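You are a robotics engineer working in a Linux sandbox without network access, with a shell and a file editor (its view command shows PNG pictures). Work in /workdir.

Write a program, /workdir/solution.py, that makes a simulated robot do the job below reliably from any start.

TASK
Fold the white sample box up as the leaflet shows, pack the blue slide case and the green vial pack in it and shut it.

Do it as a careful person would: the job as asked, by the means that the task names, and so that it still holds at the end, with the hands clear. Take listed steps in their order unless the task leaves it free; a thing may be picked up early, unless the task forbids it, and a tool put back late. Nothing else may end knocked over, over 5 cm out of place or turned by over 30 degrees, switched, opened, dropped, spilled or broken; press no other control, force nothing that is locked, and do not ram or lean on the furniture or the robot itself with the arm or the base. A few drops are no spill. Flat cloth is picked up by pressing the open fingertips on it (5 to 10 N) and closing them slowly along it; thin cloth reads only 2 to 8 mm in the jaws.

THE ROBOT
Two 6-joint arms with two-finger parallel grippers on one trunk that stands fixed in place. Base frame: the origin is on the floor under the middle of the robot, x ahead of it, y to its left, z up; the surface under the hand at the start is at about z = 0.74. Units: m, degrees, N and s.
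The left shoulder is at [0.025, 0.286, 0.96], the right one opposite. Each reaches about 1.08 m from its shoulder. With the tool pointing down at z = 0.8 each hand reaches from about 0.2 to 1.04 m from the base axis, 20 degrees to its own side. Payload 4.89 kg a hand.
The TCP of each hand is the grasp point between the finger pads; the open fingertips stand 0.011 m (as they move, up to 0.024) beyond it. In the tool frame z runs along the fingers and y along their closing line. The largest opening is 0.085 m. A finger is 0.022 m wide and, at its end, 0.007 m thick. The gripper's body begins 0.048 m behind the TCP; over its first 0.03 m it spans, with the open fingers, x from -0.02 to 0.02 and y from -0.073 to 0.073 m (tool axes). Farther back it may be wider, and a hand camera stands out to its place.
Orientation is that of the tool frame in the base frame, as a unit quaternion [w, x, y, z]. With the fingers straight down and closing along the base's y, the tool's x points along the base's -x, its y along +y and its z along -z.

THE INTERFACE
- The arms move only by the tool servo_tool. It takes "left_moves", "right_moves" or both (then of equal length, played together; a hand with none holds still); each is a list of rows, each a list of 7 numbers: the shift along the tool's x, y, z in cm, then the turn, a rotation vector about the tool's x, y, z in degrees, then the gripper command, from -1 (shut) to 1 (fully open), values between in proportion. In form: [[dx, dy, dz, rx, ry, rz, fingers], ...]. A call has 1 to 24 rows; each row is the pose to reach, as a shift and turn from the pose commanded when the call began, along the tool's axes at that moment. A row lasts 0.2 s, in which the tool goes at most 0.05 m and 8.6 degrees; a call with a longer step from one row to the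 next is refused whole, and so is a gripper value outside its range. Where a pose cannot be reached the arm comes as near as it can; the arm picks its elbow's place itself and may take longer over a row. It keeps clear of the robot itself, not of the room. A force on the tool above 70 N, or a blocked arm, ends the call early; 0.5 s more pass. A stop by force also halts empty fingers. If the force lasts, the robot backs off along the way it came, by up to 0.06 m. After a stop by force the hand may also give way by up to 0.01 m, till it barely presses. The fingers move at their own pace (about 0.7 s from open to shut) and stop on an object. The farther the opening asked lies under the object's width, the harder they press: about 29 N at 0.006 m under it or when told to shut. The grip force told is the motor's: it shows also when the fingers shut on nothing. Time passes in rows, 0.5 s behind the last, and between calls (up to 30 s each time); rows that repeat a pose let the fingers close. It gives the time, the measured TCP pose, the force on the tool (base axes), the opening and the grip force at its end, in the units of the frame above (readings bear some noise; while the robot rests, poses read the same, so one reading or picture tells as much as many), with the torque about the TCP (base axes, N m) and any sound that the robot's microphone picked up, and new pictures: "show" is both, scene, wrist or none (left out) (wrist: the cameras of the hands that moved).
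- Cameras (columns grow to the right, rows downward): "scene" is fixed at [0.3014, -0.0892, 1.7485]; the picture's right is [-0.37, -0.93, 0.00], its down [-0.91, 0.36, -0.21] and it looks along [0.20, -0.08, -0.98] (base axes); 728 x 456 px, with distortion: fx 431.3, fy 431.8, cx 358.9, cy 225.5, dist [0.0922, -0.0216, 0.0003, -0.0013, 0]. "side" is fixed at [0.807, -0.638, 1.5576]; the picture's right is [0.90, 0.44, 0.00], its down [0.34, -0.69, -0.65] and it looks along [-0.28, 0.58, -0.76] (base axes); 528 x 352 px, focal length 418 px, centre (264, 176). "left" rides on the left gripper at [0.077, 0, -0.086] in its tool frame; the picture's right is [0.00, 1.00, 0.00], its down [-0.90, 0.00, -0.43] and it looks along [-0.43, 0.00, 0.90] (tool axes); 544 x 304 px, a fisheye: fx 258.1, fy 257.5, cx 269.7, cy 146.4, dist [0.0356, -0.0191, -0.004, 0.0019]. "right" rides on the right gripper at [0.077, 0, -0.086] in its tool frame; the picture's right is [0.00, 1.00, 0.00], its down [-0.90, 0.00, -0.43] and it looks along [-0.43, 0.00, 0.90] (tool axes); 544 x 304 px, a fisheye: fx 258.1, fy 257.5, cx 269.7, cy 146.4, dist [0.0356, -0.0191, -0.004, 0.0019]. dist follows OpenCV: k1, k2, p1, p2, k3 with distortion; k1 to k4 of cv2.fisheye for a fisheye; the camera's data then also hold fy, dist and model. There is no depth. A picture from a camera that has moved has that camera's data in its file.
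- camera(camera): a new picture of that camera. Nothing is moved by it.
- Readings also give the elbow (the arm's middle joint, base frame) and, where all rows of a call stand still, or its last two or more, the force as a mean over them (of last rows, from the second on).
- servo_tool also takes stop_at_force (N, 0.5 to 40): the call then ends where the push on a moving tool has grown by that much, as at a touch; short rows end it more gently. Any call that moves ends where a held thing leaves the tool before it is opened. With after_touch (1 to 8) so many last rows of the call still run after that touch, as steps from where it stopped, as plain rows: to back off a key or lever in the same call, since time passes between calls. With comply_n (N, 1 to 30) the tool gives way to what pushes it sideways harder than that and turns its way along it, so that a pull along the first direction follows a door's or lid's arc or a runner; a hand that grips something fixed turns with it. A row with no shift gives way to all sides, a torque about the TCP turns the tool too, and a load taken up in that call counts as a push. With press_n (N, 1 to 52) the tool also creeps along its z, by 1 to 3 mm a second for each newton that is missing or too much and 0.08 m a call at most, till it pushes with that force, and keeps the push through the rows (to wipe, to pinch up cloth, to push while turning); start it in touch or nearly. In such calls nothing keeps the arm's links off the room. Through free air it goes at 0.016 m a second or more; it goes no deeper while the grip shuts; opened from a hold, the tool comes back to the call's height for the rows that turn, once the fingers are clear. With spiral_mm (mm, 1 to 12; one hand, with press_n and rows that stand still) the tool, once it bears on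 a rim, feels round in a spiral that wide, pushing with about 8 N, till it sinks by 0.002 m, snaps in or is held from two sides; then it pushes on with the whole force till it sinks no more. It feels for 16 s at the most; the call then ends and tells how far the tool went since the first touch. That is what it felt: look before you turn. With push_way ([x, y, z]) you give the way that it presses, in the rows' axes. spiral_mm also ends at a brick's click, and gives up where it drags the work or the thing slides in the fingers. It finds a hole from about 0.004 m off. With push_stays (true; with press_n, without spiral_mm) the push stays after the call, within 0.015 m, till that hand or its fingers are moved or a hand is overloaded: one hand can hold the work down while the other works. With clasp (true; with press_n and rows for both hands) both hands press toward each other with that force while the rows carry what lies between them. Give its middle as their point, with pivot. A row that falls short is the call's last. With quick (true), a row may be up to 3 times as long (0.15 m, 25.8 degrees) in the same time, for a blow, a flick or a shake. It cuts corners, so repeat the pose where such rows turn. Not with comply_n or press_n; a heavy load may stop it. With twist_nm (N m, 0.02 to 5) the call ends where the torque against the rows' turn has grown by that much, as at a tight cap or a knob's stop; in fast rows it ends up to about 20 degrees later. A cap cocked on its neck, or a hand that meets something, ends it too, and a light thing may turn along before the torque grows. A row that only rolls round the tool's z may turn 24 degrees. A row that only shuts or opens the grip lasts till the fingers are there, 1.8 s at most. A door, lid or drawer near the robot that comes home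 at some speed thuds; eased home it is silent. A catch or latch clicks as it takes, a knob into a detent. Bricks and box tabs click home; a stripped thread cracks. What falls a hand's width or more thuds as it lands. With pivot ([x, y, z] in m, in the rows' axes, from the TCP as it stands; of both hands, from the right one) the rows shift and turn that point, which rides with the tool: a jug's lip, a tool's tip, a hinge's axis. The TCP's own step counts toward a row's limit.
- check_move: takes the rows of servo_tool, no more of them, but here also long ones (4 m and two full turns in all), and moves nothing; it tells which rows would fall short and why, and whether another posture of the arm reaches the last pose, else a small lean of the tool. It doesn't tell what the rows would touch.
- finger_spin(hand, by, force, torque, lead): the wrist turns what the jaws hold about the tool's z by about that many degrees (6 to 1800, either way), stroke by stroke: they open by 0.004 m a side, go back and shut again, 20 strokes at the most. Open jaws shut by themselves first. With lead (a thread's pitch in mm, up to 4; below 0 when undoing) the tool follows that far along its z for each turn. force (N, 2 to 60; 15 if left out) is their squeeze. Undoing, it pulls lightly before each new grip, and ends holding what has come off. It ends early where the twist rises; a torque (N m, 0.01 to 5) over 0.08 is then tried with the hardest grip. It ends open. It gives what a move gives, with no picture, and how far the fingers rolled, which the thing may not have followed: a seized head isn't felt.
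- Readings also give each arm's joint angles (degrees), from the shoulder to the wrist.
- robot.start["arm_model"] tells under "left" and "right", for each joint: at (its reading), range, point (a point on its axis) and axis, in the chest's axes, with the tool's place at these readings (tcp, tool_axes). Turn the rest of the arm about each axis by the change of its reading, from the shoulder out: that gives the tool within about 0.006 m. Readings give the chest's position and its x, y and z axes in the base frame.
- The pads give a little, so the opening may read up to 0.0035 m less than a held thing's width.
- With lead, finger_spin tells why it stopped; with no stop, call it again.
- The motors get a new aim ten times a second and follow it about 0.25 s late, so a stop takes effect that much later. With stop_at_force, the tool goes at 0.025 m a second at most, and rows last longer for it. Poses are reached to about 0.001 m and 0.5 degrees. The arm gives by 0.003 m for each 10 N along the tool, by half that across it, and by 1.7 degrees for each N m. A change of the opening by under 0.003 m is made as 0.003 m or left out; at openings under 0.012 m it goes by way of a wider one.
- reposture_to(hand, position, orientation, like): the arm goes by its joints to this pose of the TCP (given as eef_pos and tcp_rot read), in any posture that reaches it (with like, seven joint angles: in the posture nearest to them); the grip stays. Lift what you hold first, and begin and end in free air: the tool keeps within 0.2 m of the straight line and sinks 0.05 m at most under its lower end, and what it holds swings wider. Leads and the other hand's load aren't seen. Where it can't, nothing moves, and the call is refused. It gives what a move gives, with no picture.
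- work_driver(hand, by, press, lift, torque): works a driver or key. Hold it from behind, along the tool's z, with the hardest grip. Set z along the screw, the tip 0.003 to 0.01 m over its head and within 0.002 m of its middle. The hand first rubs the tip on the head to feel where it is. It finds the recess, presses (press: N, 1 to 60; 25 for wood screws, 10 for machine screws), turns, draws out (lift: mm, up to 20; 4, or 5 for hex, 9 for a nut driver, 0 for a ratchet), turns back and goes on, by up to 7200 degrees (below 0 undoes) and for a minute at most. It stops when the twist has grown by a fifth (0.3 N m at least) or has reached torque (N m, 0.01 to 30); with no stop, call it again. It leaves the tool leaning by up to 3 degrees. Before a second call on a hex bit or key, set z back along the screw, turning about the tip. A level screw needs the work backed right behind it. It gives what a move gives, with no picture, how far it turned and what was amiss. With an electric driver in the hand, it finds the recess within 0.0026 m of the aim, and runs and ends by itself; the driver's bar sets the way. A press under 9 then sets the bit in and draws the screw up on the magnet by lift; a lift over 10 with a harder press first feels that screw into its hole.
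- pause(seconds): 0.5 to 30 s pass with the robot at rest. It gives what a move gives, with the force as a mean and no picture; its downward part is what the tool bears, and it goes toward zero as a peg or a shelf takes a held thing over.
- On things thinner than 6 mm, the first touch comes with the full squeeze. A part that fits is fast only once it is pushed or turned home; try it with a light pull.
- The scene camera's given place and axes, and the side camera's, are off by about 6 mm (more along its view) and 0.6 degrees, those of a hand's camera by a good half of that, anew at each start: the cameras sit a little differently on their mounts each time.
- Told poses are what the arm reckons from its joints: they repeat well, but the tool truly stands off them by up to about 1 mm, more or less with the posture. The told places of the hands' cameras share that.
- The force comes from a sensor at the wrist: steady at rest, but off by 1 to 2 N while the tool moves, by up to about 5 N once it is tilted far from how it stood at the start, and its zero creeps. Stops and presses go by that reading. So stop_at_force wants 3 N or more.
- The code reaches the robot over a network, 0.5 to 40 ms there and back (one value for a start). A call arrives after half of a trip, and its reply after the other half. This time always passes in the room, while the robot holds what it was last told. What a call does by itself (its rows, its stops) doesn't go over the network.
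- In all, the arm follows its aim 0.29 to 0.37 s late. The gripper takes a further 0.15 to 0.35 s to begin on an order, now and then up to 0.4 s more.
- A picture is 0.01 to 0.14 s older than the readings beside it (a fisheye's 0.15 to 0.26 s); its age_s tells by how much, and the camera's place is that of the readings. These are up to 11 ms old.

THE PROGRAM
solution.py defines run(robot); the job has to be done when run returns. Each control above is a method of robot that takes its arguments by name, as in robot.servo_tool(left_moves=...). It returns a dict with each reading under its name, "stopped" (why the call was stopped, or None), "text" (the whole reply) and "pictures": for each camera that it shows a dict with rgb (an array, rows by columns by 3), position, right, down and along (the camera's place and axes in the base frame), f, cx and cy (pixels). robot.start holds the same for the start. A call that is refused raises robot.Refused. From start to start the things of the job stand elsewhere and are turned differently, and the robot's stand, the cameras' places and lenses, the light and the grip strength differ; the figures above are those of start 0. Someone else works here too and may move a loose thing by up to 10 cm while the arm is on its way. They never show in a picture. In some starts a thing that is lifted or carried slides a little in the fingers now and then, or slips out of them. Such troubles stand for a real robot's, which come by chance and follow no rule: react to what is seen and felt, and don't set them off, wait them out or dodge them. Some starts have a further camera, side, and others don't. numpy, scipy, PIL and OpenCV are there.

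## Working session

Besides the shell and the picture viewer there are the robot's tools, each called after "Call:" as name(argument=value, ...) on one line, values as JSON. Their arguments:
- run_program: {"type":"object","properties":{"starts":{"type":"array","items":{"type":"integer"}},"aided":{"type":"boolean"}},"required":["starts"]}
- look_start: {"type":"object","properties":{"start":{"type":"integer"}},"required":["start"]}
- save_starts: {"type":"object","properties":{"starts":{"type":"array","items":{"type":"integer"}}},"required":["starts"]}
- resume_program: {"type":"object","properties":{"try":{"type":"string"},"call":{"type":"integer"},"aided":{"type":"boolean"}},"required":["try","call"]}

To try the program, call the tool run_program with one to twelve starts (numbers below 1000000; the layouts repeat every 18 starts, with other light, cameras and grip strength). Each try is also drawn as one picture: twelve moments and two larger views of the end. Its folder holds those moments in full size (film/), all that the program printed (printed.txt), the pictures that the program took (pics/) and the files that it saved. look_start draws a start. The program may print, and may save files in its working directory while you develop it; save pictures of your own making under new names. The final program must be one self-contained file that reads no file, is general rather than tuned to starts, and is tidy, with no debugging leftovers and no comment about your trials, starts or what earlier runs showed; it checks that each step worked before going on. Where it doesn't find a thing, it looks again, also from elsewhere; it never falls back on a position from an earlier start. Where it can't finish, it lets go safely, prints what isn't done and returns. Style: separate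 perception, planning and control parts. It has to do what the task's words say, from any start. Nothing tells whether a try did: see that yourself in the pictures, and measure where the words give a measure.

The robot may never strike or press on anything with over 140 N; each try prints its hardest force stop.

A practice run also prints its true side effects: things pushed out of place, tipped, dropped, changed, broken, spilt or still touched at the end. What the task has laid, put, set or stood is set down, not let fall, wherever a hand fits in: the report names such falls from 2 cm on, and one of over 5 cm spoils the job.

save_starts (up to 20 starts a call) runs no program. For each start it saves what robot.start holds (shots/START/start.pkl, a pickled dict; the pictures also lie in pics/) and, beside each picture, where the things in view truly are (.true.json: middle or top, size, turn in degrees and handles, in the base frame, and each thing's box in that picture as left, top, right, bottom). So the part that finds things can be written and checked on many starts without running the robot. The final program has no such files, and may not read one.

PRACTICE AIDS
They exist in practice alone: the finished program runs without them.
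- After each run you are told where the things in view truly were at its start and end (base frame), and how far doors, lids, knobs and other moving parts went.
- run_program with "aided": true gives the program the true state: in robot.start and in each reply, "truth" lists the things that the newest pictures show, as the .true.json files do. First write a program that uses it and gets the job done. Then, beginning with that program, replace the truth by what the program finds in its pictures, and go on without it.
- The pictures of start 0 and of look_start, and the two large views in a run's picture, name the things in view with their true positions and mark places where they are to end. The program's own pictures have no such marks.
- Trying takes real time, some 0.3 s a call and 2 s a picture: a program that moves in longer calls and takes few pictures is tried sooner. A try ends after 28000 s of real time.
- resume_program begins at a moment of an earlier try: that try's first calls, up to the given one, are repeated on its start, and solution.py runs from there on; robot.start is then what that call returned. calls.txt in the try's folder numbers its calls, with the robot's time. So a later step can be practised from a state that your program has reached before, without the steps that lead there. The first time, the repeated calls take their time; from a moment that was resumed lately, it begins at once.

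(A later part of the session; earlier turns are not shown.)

View /workdir/dev/a.png

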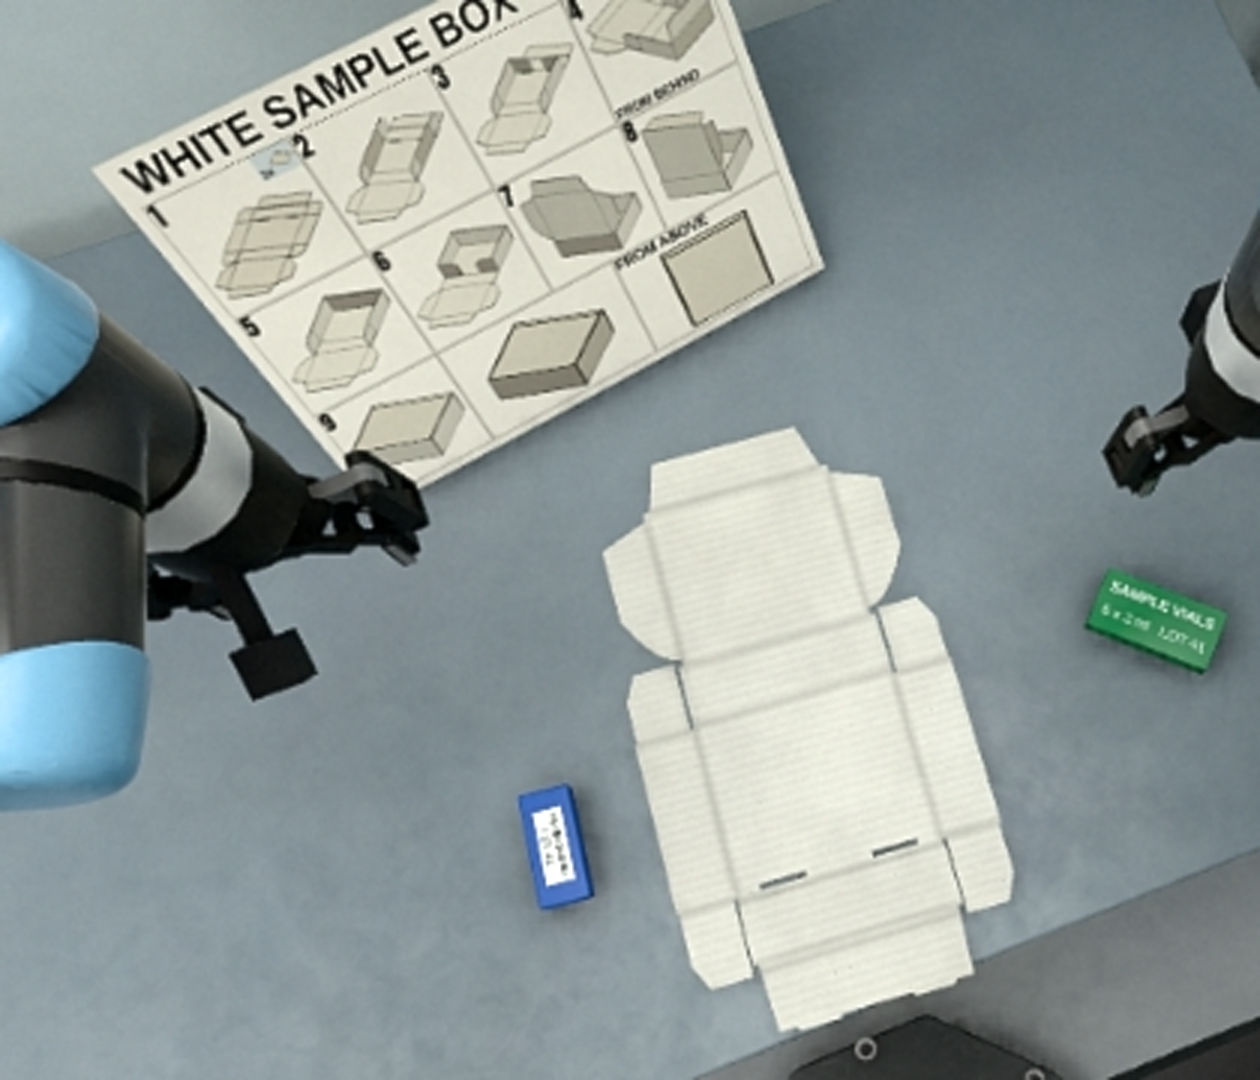

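View /workdir/dev/m0.png

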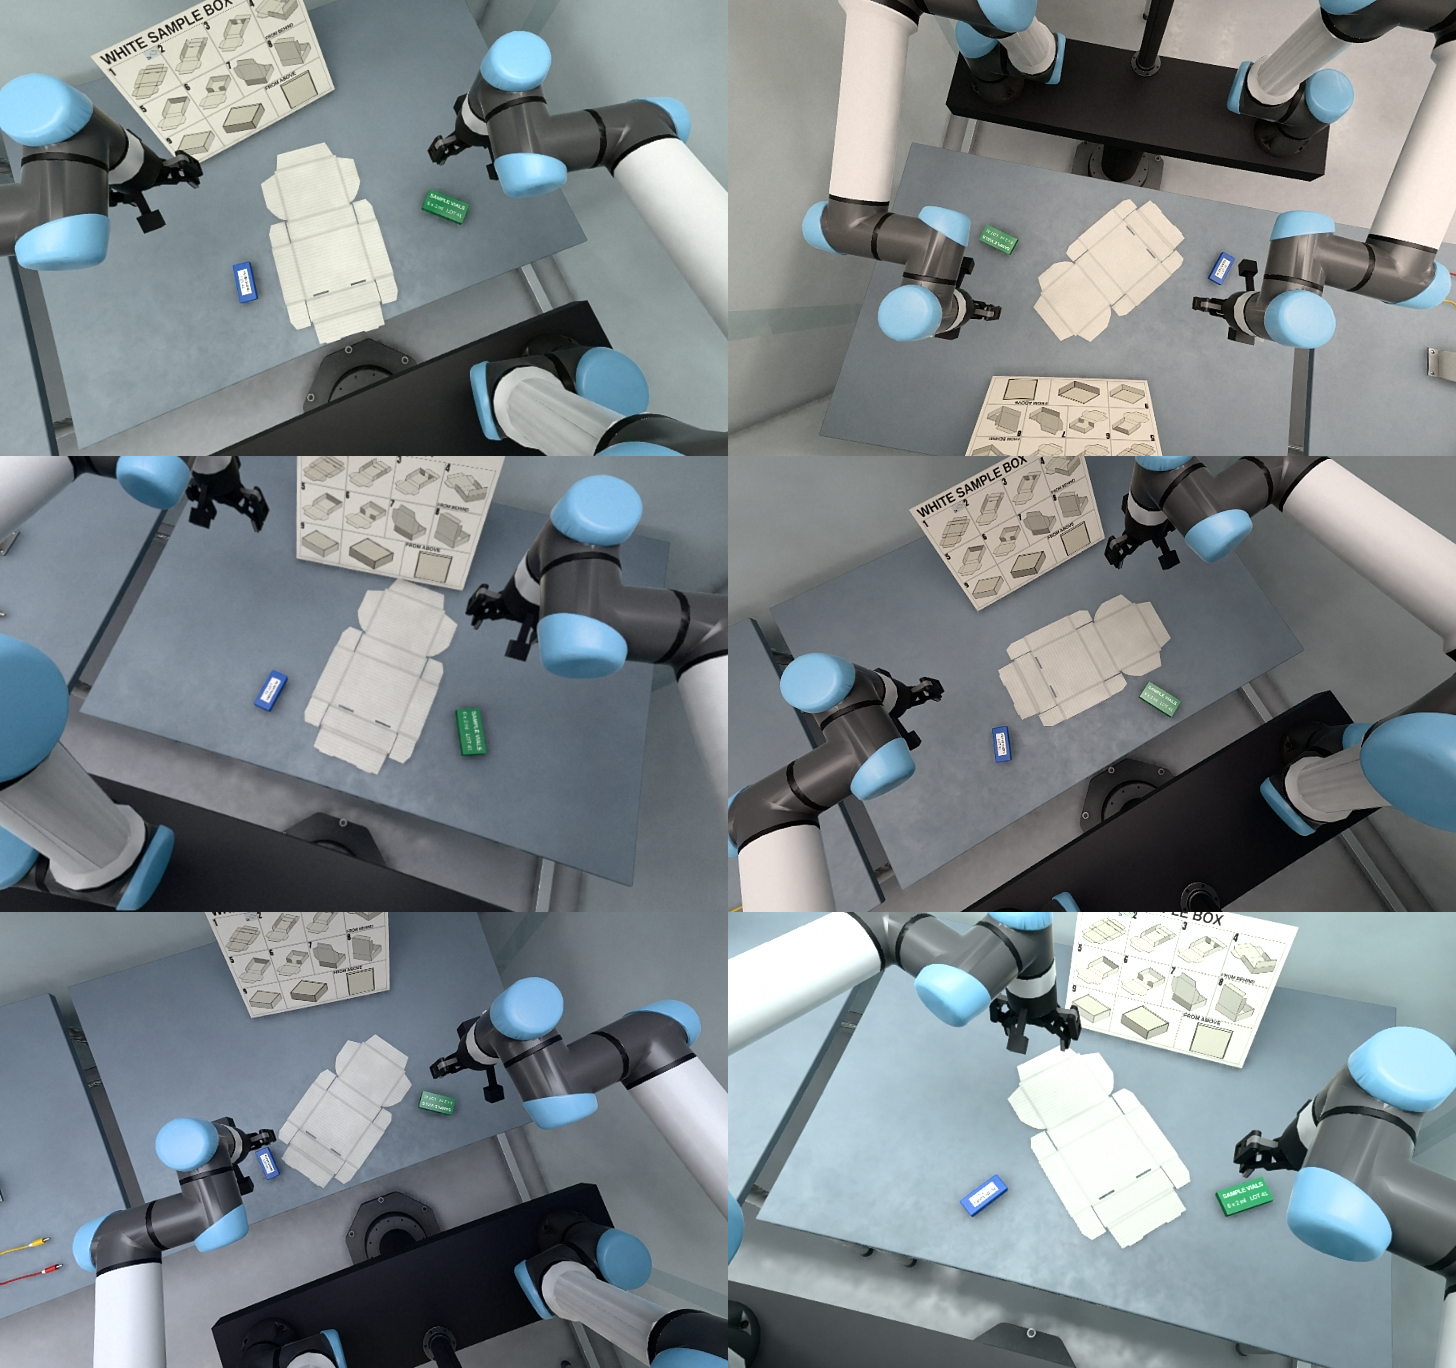

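View /workdir/dev/m1.png

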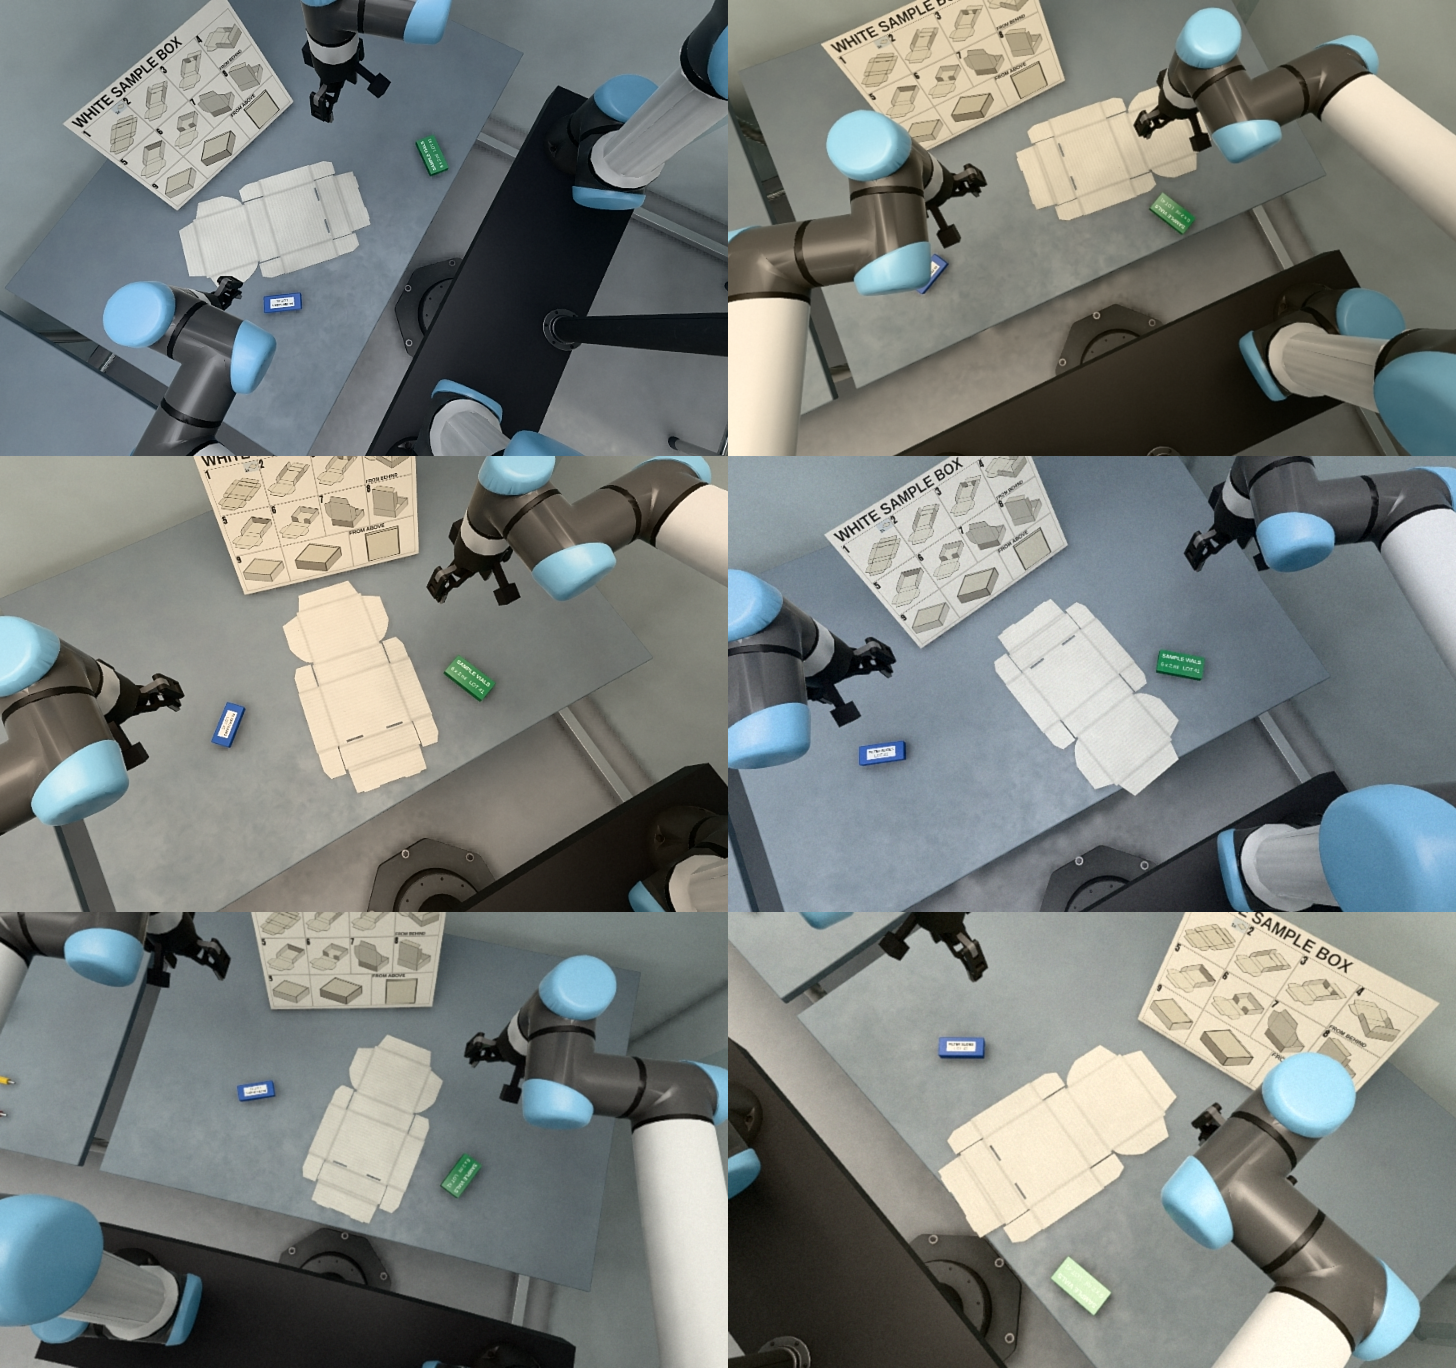

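View /workdir/dev/m2.png

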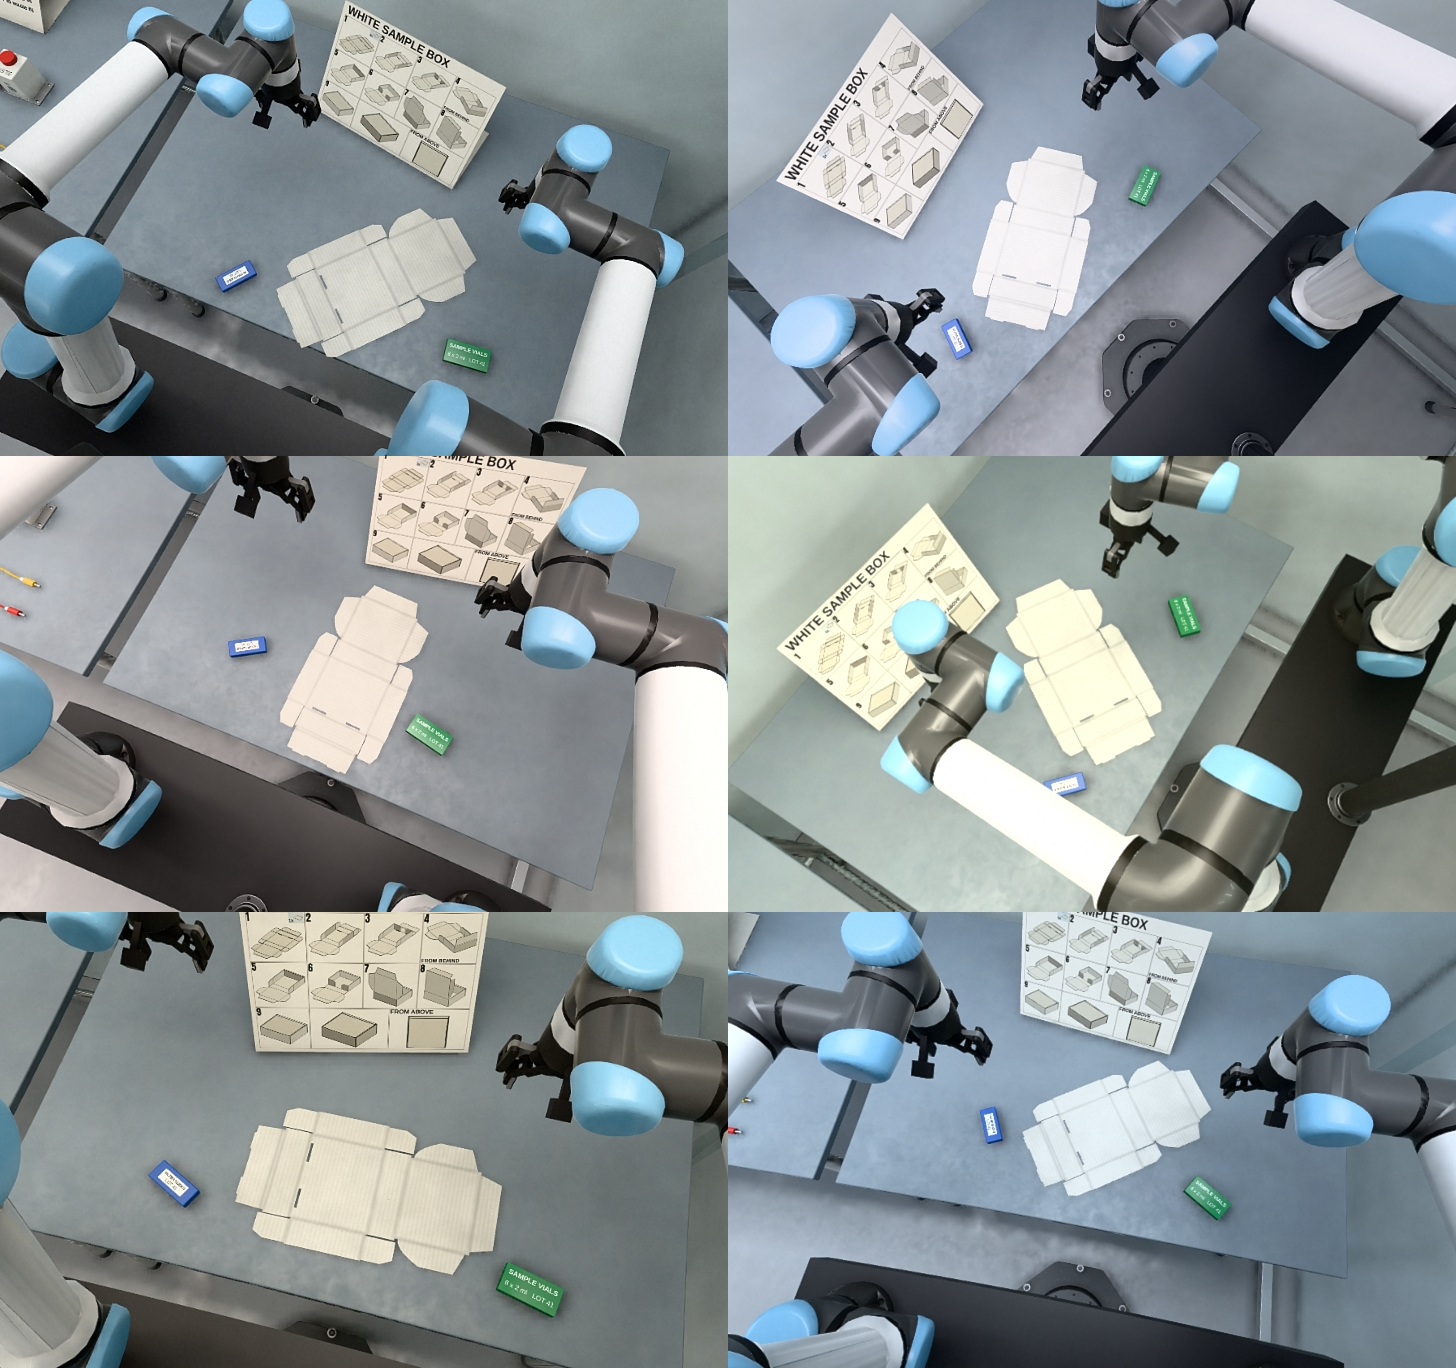

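```bash
cd /workdir; python3 -c "
import json,pickle,glob
for i in range(18):
    T={}
    for f in glob.glob(f'shots/{i}/pics/*.true.json'):
        for t in json.load(open(f))['things']: T[t['name']]=t
    s=pickle.load(open(f'shots/{i}/start.pkl','rb'))
    print(i,[c for c in ('scene','side','left','right') if c in s], s['left_eef_pos'],s['right_eef_pos'],s['chest position'])
    for n in ('white sample box','blue slide case','green vial pack','box leaflet','white sample box inside'):
        t=T.get(n)
        if t: print('   ',n,t.get('centre',t.get('top')),t['size'],t['yaw'])
    print('   other',[n for n in T if 'white sample box' not in n and n not in('blue slide case','green vial pack','box leaflet')], len([n for n in T if 'white sample box' in n]))
"
```

```text
0 [] [0.6157, 0.1374, 1.049] [0.518, -0.3807, 0.9848] [0.0001, -0.0, 0.9602]
    white sample box [0.448, -0.075, 0.741] [0.163, 0.143, 0.003] -95.0
    blue slide case [0.475, 0.128, 0.749] [0.089, 0.039, 0.018] 173.0
    green vial pack [0.47, -0.372, 0.749] [0.1, 0.05, 0.018] -134.0
    box leaflet [0.916, -0.014, 0.873] [0.42, 0.193, 0.265] -80.0
    white sample box inside [0.45, -0.075, 0.743] [0.136, 0.106] -95.0
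   other [] 13
1 [] [0.596, 0.241, 1.0248] [0.6923, -0.2844, 1.006] [0.0001, 0.0, 0.96]
    white sample box [0.495, 0.045, 0.741] [0.163, 0.143, 0.003] -128.0
    blue slide case [0.475, 0.325, 0.749] [0.089, 0.039, 0.018] 160.0
    green vial pack [0.518, -0.324, 0.749] [0.1, 0.05, 0.018] -105.0
    white sample box inside [0.496, 0.044, 0.743] [0.136, 0.106] -128.0
   other [] 14
2 [] [0.689, 0.3341, 0.985] [0.5825, -0.1983, 1.0444] [0.0001, -0.0001, 0.96]
    white sample box [0.51, -0.01, 0.741] [0.163, 0.143, 0.003] -96.0
    blue slide case [0.439, 0.215, 0.749] [0.089, 0.039, 0.018] 172.0
    green vial pack [0.479, -0.236, 0.749] [0.1, 0.05, 0.018] -159.0
    box leaflet [0.897, 0.075, 0.873] [0.42, 0.193, 0.265] -85.0
    white sample box inside [0.512, -0.01, 0.743] [0.136, 0.106] -96.0
   other [] 13
3 [] [0.5791, 0.3094, 1.007] [0.6278, -0.2315, 1.0513] [0.0, 0.0, 0.9599]
    white sample box [0.56, -0.013, 0.741] [0.163, 0.143, 0.003] 177.0
    blue slide case [0.461, 0.237, 0.749] [0.089, 0.039, 0.018] 159.0
    green vial pack [0.355, -0.183, 0.749] [0.1, 0.05, 0.018] -153.0
    white sample box inside [0.56, -0.015, 0.743] [0.136, 0.106] 177.0
   other [] 14
4 [] [0.5592, 0.2607, 1.0073] [0.5617, -0.2263, 1.0724] [-0.0001, -0.0, 0.9601]
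    white sample box [0.564, 0.065, 0.741] [0.163, 0.143, 0.003] -145.0
    blue slide case [0.526, 0.289, 0.749] [0.089, 0.039, 0.018] -176.0
    green vial pack [0.524, -0.239, 0.749] [0.1, 0.05, 0.018] 56.0
    white sample box inside [0.565, 0.064, 0.743] [0.136, 0.106] -145.0
   other [] 14
5 [] [0.6466, 0.0255, 1.0002] [0.4627, -0.3773, 1.0795] [-0.0, 0.0002, 0.9601]
    white sample box [0.56, -0.132, 0.741] [0.163, 0.143, 0.003] -45.0
    blue slide case [0.42, 0.091, 0.749] [0.089, 0.039, 0.018] 144.0
    green vial pack [0.545, -0.414, 0.749] [0.1, 0.05, 0.018] -57.0
    white sample box inside [0.561, -0.131, 0.743] [0.136, 0.106] -45.0
   other [] 14
6 [] [0.5386, 0.3283, 0.9754] [0.545, -0.1296, 1.0605] [0.0, -0.0001, 0.96]
    white sample box [0.58, 0.063, 0.741] [0.163, 0.143, 0.003] -42.0
    blue slide case [0.498, 0.264, 0.749] [0.089, 0.039, 0.018] 35.0
    green vial pack [0.357, -0.254, 0.749] [0.1, 0.05, 0.018] -39.0
    white sample box inside [0.582, 0.064, 0.743] [0.136, 0.106] -42.0
   other [] 14
7 [] [0.5397, 0.1508, 1.0564] [0.5335, -0.2757, 0.9836] [0.0001, 0.0, 0.96]
    white sample box [0.6, -0.149, 0.741] [0.163, 0.143, 0.003] 176.0
    blue slide case [0.496, 0.315, 0.749] [0.089, 0.039, 0.018] 119.0
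    green vial pack [0.392, -0.266, 0.749] [0.1, 0.05, 0.018] 27.0
    white sample box inside [0.6, -0.15, 0.743] [0.136, 0.106] 176.0
   other [] 14
8 [] [0.6771, 0.2946, 1.0089] [0.6436, -0.269, 0.9814] [0.0, -0.0003, 0.9599]
    white sample box [0.589, -0.046, 0.741] [0.163, 0.143, 0.003] -100.0
    blue slide case [0.687, 0.228, 0.749] [0.089, 0.039, 0.018] 134.0
    green vial pack [0.527, -0.272, 0.749] [0.1, 0.05, 0.018] -160.0
    white sample box inside [0.591, -0.046, 0.743] [0.136, 0.106] -100.0
   other [] 14
9 [] [0.651, 0.1453, 1.044] [0.5852, -0.4841, 1.0397] [0.0, 0.0001, 0.9599]
    white sample box [0.599, -0.193, 0.741] [0.163, 0.143, 0.003] 101.0
    blue slide case [0.624, 0.234, 0.749] [0.089, 0.039, 0.018] -110.0
    green vial pack [0.501, -0.417, 0.749] [0.1, 0.05, 0.018] -129.0
    box leaflet [0.941, -0.109, 0.873] [0.42, 0.193, 0.265] -79.0
    white sample box inside [0.598, -0.193, 0.743] [0.136, 0.106] 101.0
   other [] 13
10 [] [0.6915, 0.3632, 1.0543] [0.6422, -0.224, 1.0476] [-0.0, -0.0003, 0.96]
    white sample box [0.484, -0.017, 0.741] [0.163, 0.143, 0.003] -99.0
    blue slide case [0.555, 0.286, 0.749] [0.089, 0.039, 0.018] 113.0
    green vial pack [0.468, -0.258, 0.749] [0.1, 0.05, 0.018] 156.0
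    box leaflet [0.923, 0.131, 0.873] [0.42, 0.193, 0.265] -75.0
    white sample box inside [0.486, -0.017, 0.743] [0.136, 0.106] -99.0
   other [] 11
11 [] [0.5384, 0.2723, 1.0088] [0.6051, -0.2547, 1.042] [0.0001, 0.0, 0.96]
    white sample box [0.448, 0.009, 0.741] [0.163, 0.143, 0.003] -98.0
    blue slide case [0.478, 0.272, 0.749] [0.089, 0.039, 0.018] -42.0
    green vial pack [0.348, -0.232, 0.749] [0.1, 0.05, 0.018] 99.0
    box leaflet [0.93, -0.098, 0.873] [0.42, 0.193, 0.265] -77.0
    white sample box inside [0.449, 0.008, 0.743] [0.136, 0.106] -98.0
   other [] 13
12 [] [0.6407, 0.1916, 1.0693] [0.6336, -0.3355, 1.0404] [-0.0, -0.0, 0.96]
    white sample box [0.444, -0.048, 0.741] [0.163, 0.143, 0.003] -132.0
    blue slide case [0.358, 0.222, 0.749] [0.089, 0.039, 0.018] 143.0
    green vial pack [0.394, -0.34, 0.749] [0.1, 0.05, 0.018] -83.0
    box leaflet [0.905, 0.016, 0.873] [0.42, 0.193, 0.265] -101.0
    white sample box inside [0.445, -0.049, 0.743] [0.136, 0.106] -132.0
   other [] 12
13 [] [0.5685, 0.2668, 1.0536] [0.6428, -0.3073, 1.044] [0.0001, 0.0001, 0.9602]
    white sample box [0.573, 0.031, 0.741] [0.163, 0.143, 0.003] -149.0
    blue slide case [0.556, 0.298, 0.749] [0.089, 0.039, 0.018] 164.0
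    green vial pack [0.494, -0.305, 0.749] [0.1, 0.05, 0.018] 109.0
    white sample box inside [0.573, 0.03, 0.743] [0.136, 0.106] -149.0
   other [] 14
14 [] [0.6397, 0.2202, 1.0581] [0.595, -0.2517, 1.048] [0.0002, 0.0001, 0.96]
    white sample box [0.421, -0.004, 0.741] [0.163, 0.143, 0.003] -93.0
    blue slide case [0.436, 0.27, 0.749] [0.089, 0.039, 0.018] 121.0
    green vial pack [0.404, -0.219, 0.749] [0.1, 0.05, 0.018] -103.0
    box leaflet [0.895, -0.101, 0.873] [0.42, 0.193, 0.265] -80.0
    white sample box inside [0.422, -0.004, 0.743] [0.136, 0.106] -93.0
   other [] 12
15 [] [0.6637, 0.2727, 1.0399] [0.5464, -0.1256, 1.0584] [-0.0001, 0.0, 0.9598]
    white sample box [0.517, 0.046, 0.741] [0.163, 0.143, 0.003] -121.0
    blue slide case [0.443, 0.277, 0.749] [0.089, 0.039, 0.018] 47.0
    green vial pack [0.419, -0.228, 0.749] [0.1, 0.05, 0.018] 138.0
    box leaflet [0.945, 0.174, 0.873] [0.42, 0.193, 0.265] -96.0
    white sample box inside [0.519, 0.046, 0.743] [0.136, 0.106] -121.0
   other [] 13
16 [] [0.6684, 0.3518, 0.9791] [0.5464, -0.2493, 1.0564] [0.0001, -0.0, 0.9601]
    white sample box [0.435, 0.02, 0.741] [0.163, 0.143, 0.003] -179.0
    blue slide case [0.359, 0.304, 0.749] [0.089, 0.039, 0.018] -116.0
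    green vial pack [0.33, -0.343, 0.749] [0.1, 0.05, 0.018] -102.0
    box leaflet [0.799, 0.065, 0.873] [0.42, 0.193, 0.265] -76.0
    white sample box inside [0.435, 0.018, 0.743] [0.136, 0.106] -179.0
   other [] 13
17 [] [0.5711, 0.2832, 1.0405] [0.6011, -0.2737, 1.0098] [0.0001, 0.0, 0.9599]
    white sample box [0.56, 0.009, 0.741] [0.163, 0.143, 0.003] -146.0
    blue slide case [0.528, 0.273, 0.749] [0.089, 0.039, 0.018] -155.0
    green vial pack [0.445, -0.277, 0.749] [0.1, 0.05, 0.018] -122.0
    white sample box inside [0.561, 0.008, 0.743] [0.136, 0.106] -146.0
   other [] 14
```

```bash
cd /workdir; python3 -c "
import json,pickle,glob,numpy as np
acc={}
for i in range(18):
    T={}
    for f in glob.glob(f'shots/{i}/pics/*.true.json'):
        for t in json.load(open(f))['things']: T[t['name']]=t
    b=T['white sample box']; c=np.array(b['centre'])
    ref=T.get('white sample box lid flap') or T['white sample box lid']
    d=np.array(ref['centre'])-c; yaw=np.arctan2(d[1],d[0])
    R=np.array([[np.cos(yaw),np.sin(yaw),0],[-np.sin(yaw),np.cos(yaw),0],[0,0,1]])
    for n,t in T.items():
        if i==1: print(t)
        if 'white sample box' in n:
            for k in ('centre','pivot','top'):
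                if k in t: acc.setdefault((n,k),[]).append(R@(np.array(t[k])-c))
            if 'handles' in t: acc.setdefault((n,'h'),[]).append(R@(np.array(t['handles'][0])-c))
            if 'axis' in t: acc.setdefault((n,'axis'),[]).append(R@(np.array(t['axis']))/1000)
for k in sorted(acc): print(k,len(acc[k]),np.round(1000*np.mean(acc[k],0),1),np.round(1000*np.std(acc[k],0),1))
"
```

```text
{'name': 'white sample box', 'centre': [0.495, 0.045, 0.741], 'size': [0.163, 0.143, 0.003], 'yaw': -128.0, 'tilt': 0, 'foot_top_z': [0.74, 0.743], 'box': [73, -62, 216, 96]}
{'name': 'blue slide case', 'centre': [0.475, 0.325, 0.749], 'size': [0.089, 0.039, 0.018], 'yaw': 160.0, 'tilt': 0, 'foot_top_z': [0.74, 0.758], 'box': [306, -38, 368, 35]}
{'name': 'white sample box inside', 'top': [0.496, 0.044, 0.743], 'size': [0.136, 0.106], 'yaw': -128.0}
{'name': 'green vial pack', 'centre': [0.518, -0.324, 0.749], 'size': [0.1, 0.05, 0.018], 'yaw': -105.0, 'tilt': 0, 'foot_top_z': [0.74, 0.758], 'box': [-18, 41, 23, 93]}
{'name': 'white sample box left side', 'centre': [0.56, 0.128, 0.741], 'moves': 'turns', 'axis': [0.78, -0.62, 0.0], 'pivot': [0.545, 0.109, 0.741], 'now': -0.0, 'shut_open': [90.0, 0.0], 'box': [155, 9, 235, 106]}
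{'name': 'white sample box left front ear', 'centre': [0.484, 0.188, 0.741], 'handles': [[0.46, 0.195, 0.741]], 'moves': 'turns', 'axis': [0.62, 0.78, 0.0], 'pivot': [0.507, 0.171, 0.741], 'now': -0.0, 'shut_open': [90.0, 0.0], 'box': [206, -23, 254, 30]}
{'name': 'white sample box lid flap', 'centre': [0.708, -0.124, 0.741], 'handles': [[0.718, -0.132, 0.741]], 'moves': 'turns', 'axis': [-0.62, -0.78, 0.0], 'pivot': [0.693, -0.112, 0.741], 'now': 0.0, 'shut_open': [90.0, 0.0], 'box': [57, 119, 111, 176]}
{'name': 'white sample box right lid wing', 'centre': [0.584, -0.147, 0.741], 'handles': [[0.584, -0.165, 0.741]], 'moves': 'turns', 'axis': [-0.78, 0.62, 0.0], 'pivot': [0.593, -0.131, 0.741], 'now': 0.0, 'shut_open': [90.0, 0.0], 'box': [43, 61, 73, 119]}
{'name': 'white sample box left back ear', 'centre': [0.635, 0.069, 0.741], 'handles': [[0.645, 0.048, 0.741]], 'moves': 'turns', 'axis': [-0.62, -0.78, 0.0], 'pivot': [0.614, 0.086, 0.741], 'now': 0.0, 'shut_open': [90.0, 0.0], 'box': [142, 87, 181, 128]}
{'name': 'white sample box lid', 'centre': [0.641, -0.071, 0.741], 'moves': 'turns', 'axis': [-0.62, -0.78, 0.0], 'pivot': [0.589, -0.029, 0.741], 'now': 0.0, 'shut_open': [90.0, 0.0], 'box': [55, 49, 145, 168]}
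{'name': 'white sample box front wall', 'centre': [0.42, 0.104, 0.741], 'moves': 'turns', 'axis': [0.62, 0.78, 0.0], 'pivot': [0.439, 0.089, 0.741], 'now': -0.0, 'shut_open': [90.0, 0.0], 'box': [108, -86, 236, 23]}
{'name': 'white sample box wall top', 'centre': [0.398, 0.121, 0.741], 'moves': 'turns', 'axis': [0.62, 0.78, 0.0], 'pivot': [0.401, 0.119, 0.741], 'now': -0.0, 'shut_open': [90.0, 0.0], 'box': [126, -87, 236, -7]}
{'name': 'white sample box inner wall', 'centre': [0.377, 0.138, 0.741], 'handles': [[0.365, 0.148, 0.741]], 'moves': 'turns', 'axis': [0.62, 0.78, 0.0], 'pivot': [0.396, 0.123, 0.741], 'now': 0.0, 'shut_open': [90.0, 0.0], 'box': [129, -107, 253, -11]}
{'name': 'white sample box right back ear', 'centre': [0.504, -0.097, 0.741], 'handles': [[0.523, -0.106, 0.741]], 'moves': 'turns', 'axis': [-0.62, -0.78, 0.0], 'pivot': [0.482, -0.081, 0.741], 'now': 0.0, 'shut_open': [90.0, 0.0], 'box': [55, 15, 86, 64]}
{'name': 'white sample box back wall', 'centre': [0.57, -0.014, 0.741], 'moves': 'turns', 'axis': [-0.62, -0.78, 0.0], 'pivot': [0.551, 0.001, 0.741], 'now': -0.0, 'shut_open': [90.0, 0.0], 'box': [66, 20, 162, 117]}
{'name': 'white sample box left lid wing', 'centre': [0.702, 0.002, 0.741], 'handles': [[0.72, 0.006, 0.741]], 'moves': 'turns', 'axis': [0.78, -0.62, 0.0], 'pivot': [0.689, -0.01, 0.741], 'now': 0.0, 'shut_open': [90.0, 0.0], 'box': [114, 113, 147, 170]}
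('white sample box', 'centre') 18 [0. 0. 0.] [0. 0. 0.]
('white sample box back wall', 'axis') 17 [ 0. -1.  0.] [0. 0. 0.]
('white sample box back wall', 'centre') 17 [95.7  0.1  0. ] [0.5 0.3 0. ]
('white sample box back wall', 'pivot') 17 [71.6 -0.   0. ] [0.4 0.3 0. ]
('white sample box front wall', 'axis') 12 [-0.  1.  0.] [0. 0. 0.]
('white sample box front wall', 'centre') 12 [-95.8  -0.2   0. ] [0.3 0.5 0. ]
('white sample box front wall', 'pivot') 12 [-71.8  -0.2   0. ] [0.5 0.4 0. ]
('white sample box inner wall', 'axis') 9 [-0.  1.  0.] [0. 0. 0.]
('white sample box inner wall', 'centre') 9 [-1.504e+02 -1.000e-01  0.000e+00] [0.3 0.5 0. ]
('white sample box inner wall', 'h') 9 [-1.659e+02 -1.000e-01  0.000e+00] [0.5 0.5 0. ]
('white sample box inner wall', 'pivot') 9 [-126.3   -0.2    0. ] [0.3 0.3 0. ]
('white sample box inside', 'top') 18 [1.5 0.  2. ] [0.4 0.4 0. ]
('white sample box left back ear', 'axis') 16 [ 0. -1.  0.] [0. 0. 0.]
('white sample box left back ear', 'centre') 16 [ 95.1 105.4   0. ] [0.4 0.4 0. ]
('white sample box left back ear', 'h') 16 [115.7  95.9   0. ] [0.3 0.4 0. ]
('white sample box left back ear', 'pivot') 16 [ 68.1 106.2   0. ] [0.4 0.3 0. ]
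('white sample box left front ear', 'axis') 13 [-0.  1.  0.] [0. 0. 0.]
('white sample box left front ear', 'centre') 13 [-97.6 105.5   0. ] [0.5 0.5 0. ]
('white sample box left front ear', 'h') 13 [-120.3   95.8    0. ] [0.5 0.6 0. ]
('white sample box left front ear', 'pivot') 13 [-68.4 106.2   0. ] [0.4 0.6 0. ]
('white sample box left lid wing', 'axis') 16 [1. 0. 0.] [0. 0. 0.]
('white sample box left lid wing', 'centre') 16 [189.   95.2   0. ] [0.4 0.3 0. ]
('white sample box left lid wing', 'h') 16 [200.2 109.1   0. ] [0.4 0.2 0. ]
('white sample box left lid wing', 'pivot') 16 [186.3  77.1   0. ] [0.4 0.3 0. ]
('white sample box left side', 'axis') 17 [1. 0. 0.] [0. 0. 0.]
('white sample box left side', 'centre') 17 [ -0.  105.6   0. ] [0.4 0.4 0. ]
('white sample box left side', 'pivot') 17 [-0.2 81.4  0. ] [0.4 0.5 0. ]
('white sample box lid', 'axis') 18 [ 0. -1.  0.] [0. 0. 0.]
('white sample box lid', 'centre') 18 [186.2   0.    0. ] [0.4 0.3 0. ]
('white sample box lid', 'pivot') 18 [119.5   0.2   0. ] [0.3 0.3 0. ]
('white sample box lid flap', 'axis') 17 [ 0. -1.  0.] [0. 0. 0.]
('white sample box lid flap', 'centre') 17 [272.  -0.   0.] [0.4 0.  0. ]
('white sample box lid flap', 'h') 17 [284.6  -0.    0. ] [0.4 0.3 0. ]
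('white sample box lid flap', 'pivot') 17 [2.526e+02 1.000e-01 0.000e+00] [0.4 0.2 0. ]
('white sample box right back ear', 'axis') 15 [ 0. -1.  0.] [0. 0. 0.]
('white sample box right back ear', 'centre') 15 [  95.  -105.5    0. ] [0.3 0.4 0. ]
('white sample box right back ear', 'h') 15 [ 115.5 -101.1    0. ] [0.4 0.4 0. ]
('white sample box right back ear', 'pivot') 15 [  68.  -106.3    0. ] [0.3 0.3 0. ]
('white sample box right front ear', 'axis') 13 [-0.  1.  0.] [0. 0. 0.]
('white sample box right front ear', 'centre') 13 [ -97.6 -105.6    0. ] [0.5 0.3 0. ]
('white sample box right front ear', 'h') 13 [-120.4 -101.     0. ] [0.3 0.5 0. ]
('white sample box right front ear', 'pivot') 13 [ -68.3 -106.1    0. ] [0.5 0.4 0. ]
('white sample box right lid wing', 'axis') 16 [-1. -0.  0.] [0. 0. 0.]
('white sample box right lid wing', 'centre') 16 [189.1 -95.1   0. ] [0.4 0.3 0. ]
('white sample box right lid wing', 'h') 16 [ 200.2 -109.     0. ] [0.4 0.3 0. ]
('white sample box right lid wing', 'pivot') 16 [186.2 -77.    0. ] [0.4 0.3 0. ]
('white sample box right side', 'axis') 14 [-1. -0.  0.] [0. 0. 0.]
('white sample box right side', 'centre') 14 [  -0.  -105.5    0. ] [0.4 0.3 0. ]
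('white sample box right side', 'pivot') 14 [ -0.1 -81.4   0. ] [0.4 0.3 0. ]
('white sample box wall top', 'axis') 10 [-0.  1.  0.] [0. 0. 0.]
('white sample box wall top', 'centre') 10 [-123.2   -0.2    0. ] [0.2 0.5 0. ]
('white sample box wall top', 'pivot') 10 [-119.8   -0.3    0. ] [0.6 0.4 0. ]
```

```bash
cd /workdir; cat > dev/base.py <<'EOF'
import numpy as np, cv2, time, pickle
from scipy.spatial.transform import Rotation as Rot, Slerp

def quat_to_R(q):
    return Rot.from_quat([q[1], q[2], q[3], q[0]]).as_matrix()
def R_to_quat(R):
    x, y, z, w = Rot.from_matrix(R).as_quat(); return [float(w), float(x), float(y), float(z)]
def unit(v):
    v = np.asarray(v, float); return v / np.linalg.norm(v)
def frame(z, x):
    z = unit(z); x = unit(np.asarray(x, float) - z * np.dot(x, z))
    return np.column_stack([x, np.cross(z, x), z])
def rot(axis, deg):
    return Rot.from_rotvec(unit(axis) * np.radians(deg)).as_matrix()
def rz(deg): return rot([0, 0, 1], deg)

class Arms:
    def __init__(self, robot):
        self.robot = robot
        self.last = robot.start
        self.cmd = {h: self.pose(h) for h in ('left', 'right')}
        self.grip = {h: float(np.clip(robot.start[h + '_width'] / 0.0425 - 1, -1, 1)) for h in ('left', 'right')}
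    def pose(self, h):
        return np.array(self.last[h + '_eef_pos']), quat_to_R(self.last[h + '_tcp_rot'])
    def force(self, h): return np.array(self.last[h + '_contact_force'])
    def width(self, h): return self.last[h + '_width']
    def rows(self, h, poses):
        p0, R0 = self.cmd[h]
        return [[*map(float, R0.T @ (p - p0) * 100), *map(float, np.degrees(Rot.from_matrix(R0.T @ R).as_rotvec())), float(g)] for p, R, g in poses]
    def play(self, paths, **kw):
        n = max(len(p) for p in paths.values())
        paths = {h: list(p) + [p[-1]] * (n - len(p)) for h, p in paths.items()}
        show = kw.pop('show', None)
        for i in range(0, n, 24):
            args = {h + '_moves': self.rows(h, p[i:i + 24]) for h, p in paths.items()}
            if show and i + 24 >= n: args['show'] = show
            self.last = self.robot.servo_tool(**args, **kw)
            for h, p in paths.items():
                e = p[i:i + 24][-1]
                self.cmd[h] = (e[0], e[1]); self.grip[h] = e[2]
            if self.last['stopped']:
                print('STOPPED', self.last['stopped'])
                for h in paths: self.cmd[h] = self.pose(h)
                break
        return self.last
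    def path(self, h, wps, step=0.04, turn=8.0, start=None):
        p0, R0, g0 = start or (*self.cmd[h], self.grip[h])
        out = []
        for wp in wps:
            p, R, g = (list(wp) + [None, None])[:3]
            p = p0 if p is None else np.asarray(p, float); R = R0 if R is None else R; g = g0 if g is None else g
            rv = Rot.from_matrix(R0.T @ R).as_rotvec()
            n = max(1, int(np.ceil(max(np.linalg.norm(p - p0) / step, np.degrees(np.linalg.norm(rv)) / turn) - 1e-9)))
            for k in range(1, n + 1):
                out.append((p0 + (p - p0) * k / n, R0 @ Rot.from_rotvec(rv * k / n).as_matrix(), g))
            p0, R0, g0 = p, R, g
        return out
    def go(self, h, *wps, step=0.04, turn=8.0, **kw):
        return self.play({h: self.path(h, wps, step, turn)}, **kw)
    def both(self, lw, rw, step=0.04, turn=8.0, **kw):
        return self.play({'left': self.path('left', lw, step, turn), 'right': self.path('right', rw, step, turn)}, **kw)
    def look(self, cam):
        r = self.robot.camera(camera=cam)
        return r['pictures'][cam]
def G(w): return float(np.clip(w / 0.0425 - 1, -1, 1))
EOF
cat > dev/e1.py <<'EOF'
def run(robot):
    A = Arms(robot)
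    print(robot.start.keys())
    # leaflet centre (0.916,-0.014,0.873) yaw -80
    n = rz(10) @ np.array([1., 0, 0]); t = rz(10) @ np.array([0., 1, 0])
    c = np.array([0.916, -0.014, 0.873])
    view = unit(n * np.cos(np.radians(32)) + np.array([0, 0, -1]) * np.sin(np.radians(32)))
    up = np.cross(view, t)
    if up[2] < 0: up = -up
    # camera looks along (-0.43,0,0.9) in tool; put the camera on top (tool x up)
    def tool_for(campos, view, up):
        z = view * 0.9025 + up * 0.4308
        x = -view * 0.4308 + up * 0.9025
        R = frame(z, x)
        return campos - R @ np.array([0.077, 0, -0.086]), R
    p, R = tool_for(c - view * 0.3, view, up)
    print(p, R_to_quat(R))
    A.go('right', ([0.45, -0.45, 1.05],))
    # simple: camera under, tool tilted forward
    def tool2(campos, view):
        dn = -up
        z = view * 0.9025 - dn * 0.4308
        x = -view * 0.4308 - dn * 0.9025
        return None
    for (a, b) in [(0.1, 0.07), (-0.1, 0.07), (-0.1, -0.03), (0.1, -0.03)]:
        v2 = unit(n * np.cos(np.radians(45)) + np.array([0, 0, -1]) * np.sin(np.radians(45)))
        u2 = np.cross(v2, t); u2 = u2 if u2[2] > 0 else -u2
        z = v2 * 0.9025 - u2 * 0.4308
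        x = -v2 * 0.4308 - u2 * 0.9025
        R = frame(z, x)
        cam = c + a * t + b * up - v2 * 0.2
        p = cam - R @ np.array([0.077, 0, -0.086])
        print(p)
        r = A.go('left', (p, R, 1), show='wrist')
        print(r['text'])
    R = frame([0, 0, -1], [-1, 0, 0])
    A.go('left', ([0.6, 0.1, 1.0], R))
    for x in (0.32, 0.45, 0.6):
        R2 = rot([0, 1, 0], 25) @ R
        r = A.go('left', ([x - 0.05, -0.08, 0.87], R2), show='wrist')
    r = A.go('left', ([0.45, -0.08, 0.9], R, -1), ([0.45, -0.08, 0.9],),([0.45, -0.08, 0.9],),([0.45, -0.08, 0.9],), show='both')
    print(r['text'])
    print({k: v for k, v in r.items() if k not in ('pictures', 'text')})
EOF
cat dev/base.py dev/e1.py > solution.py
```

```text
(no output)
```

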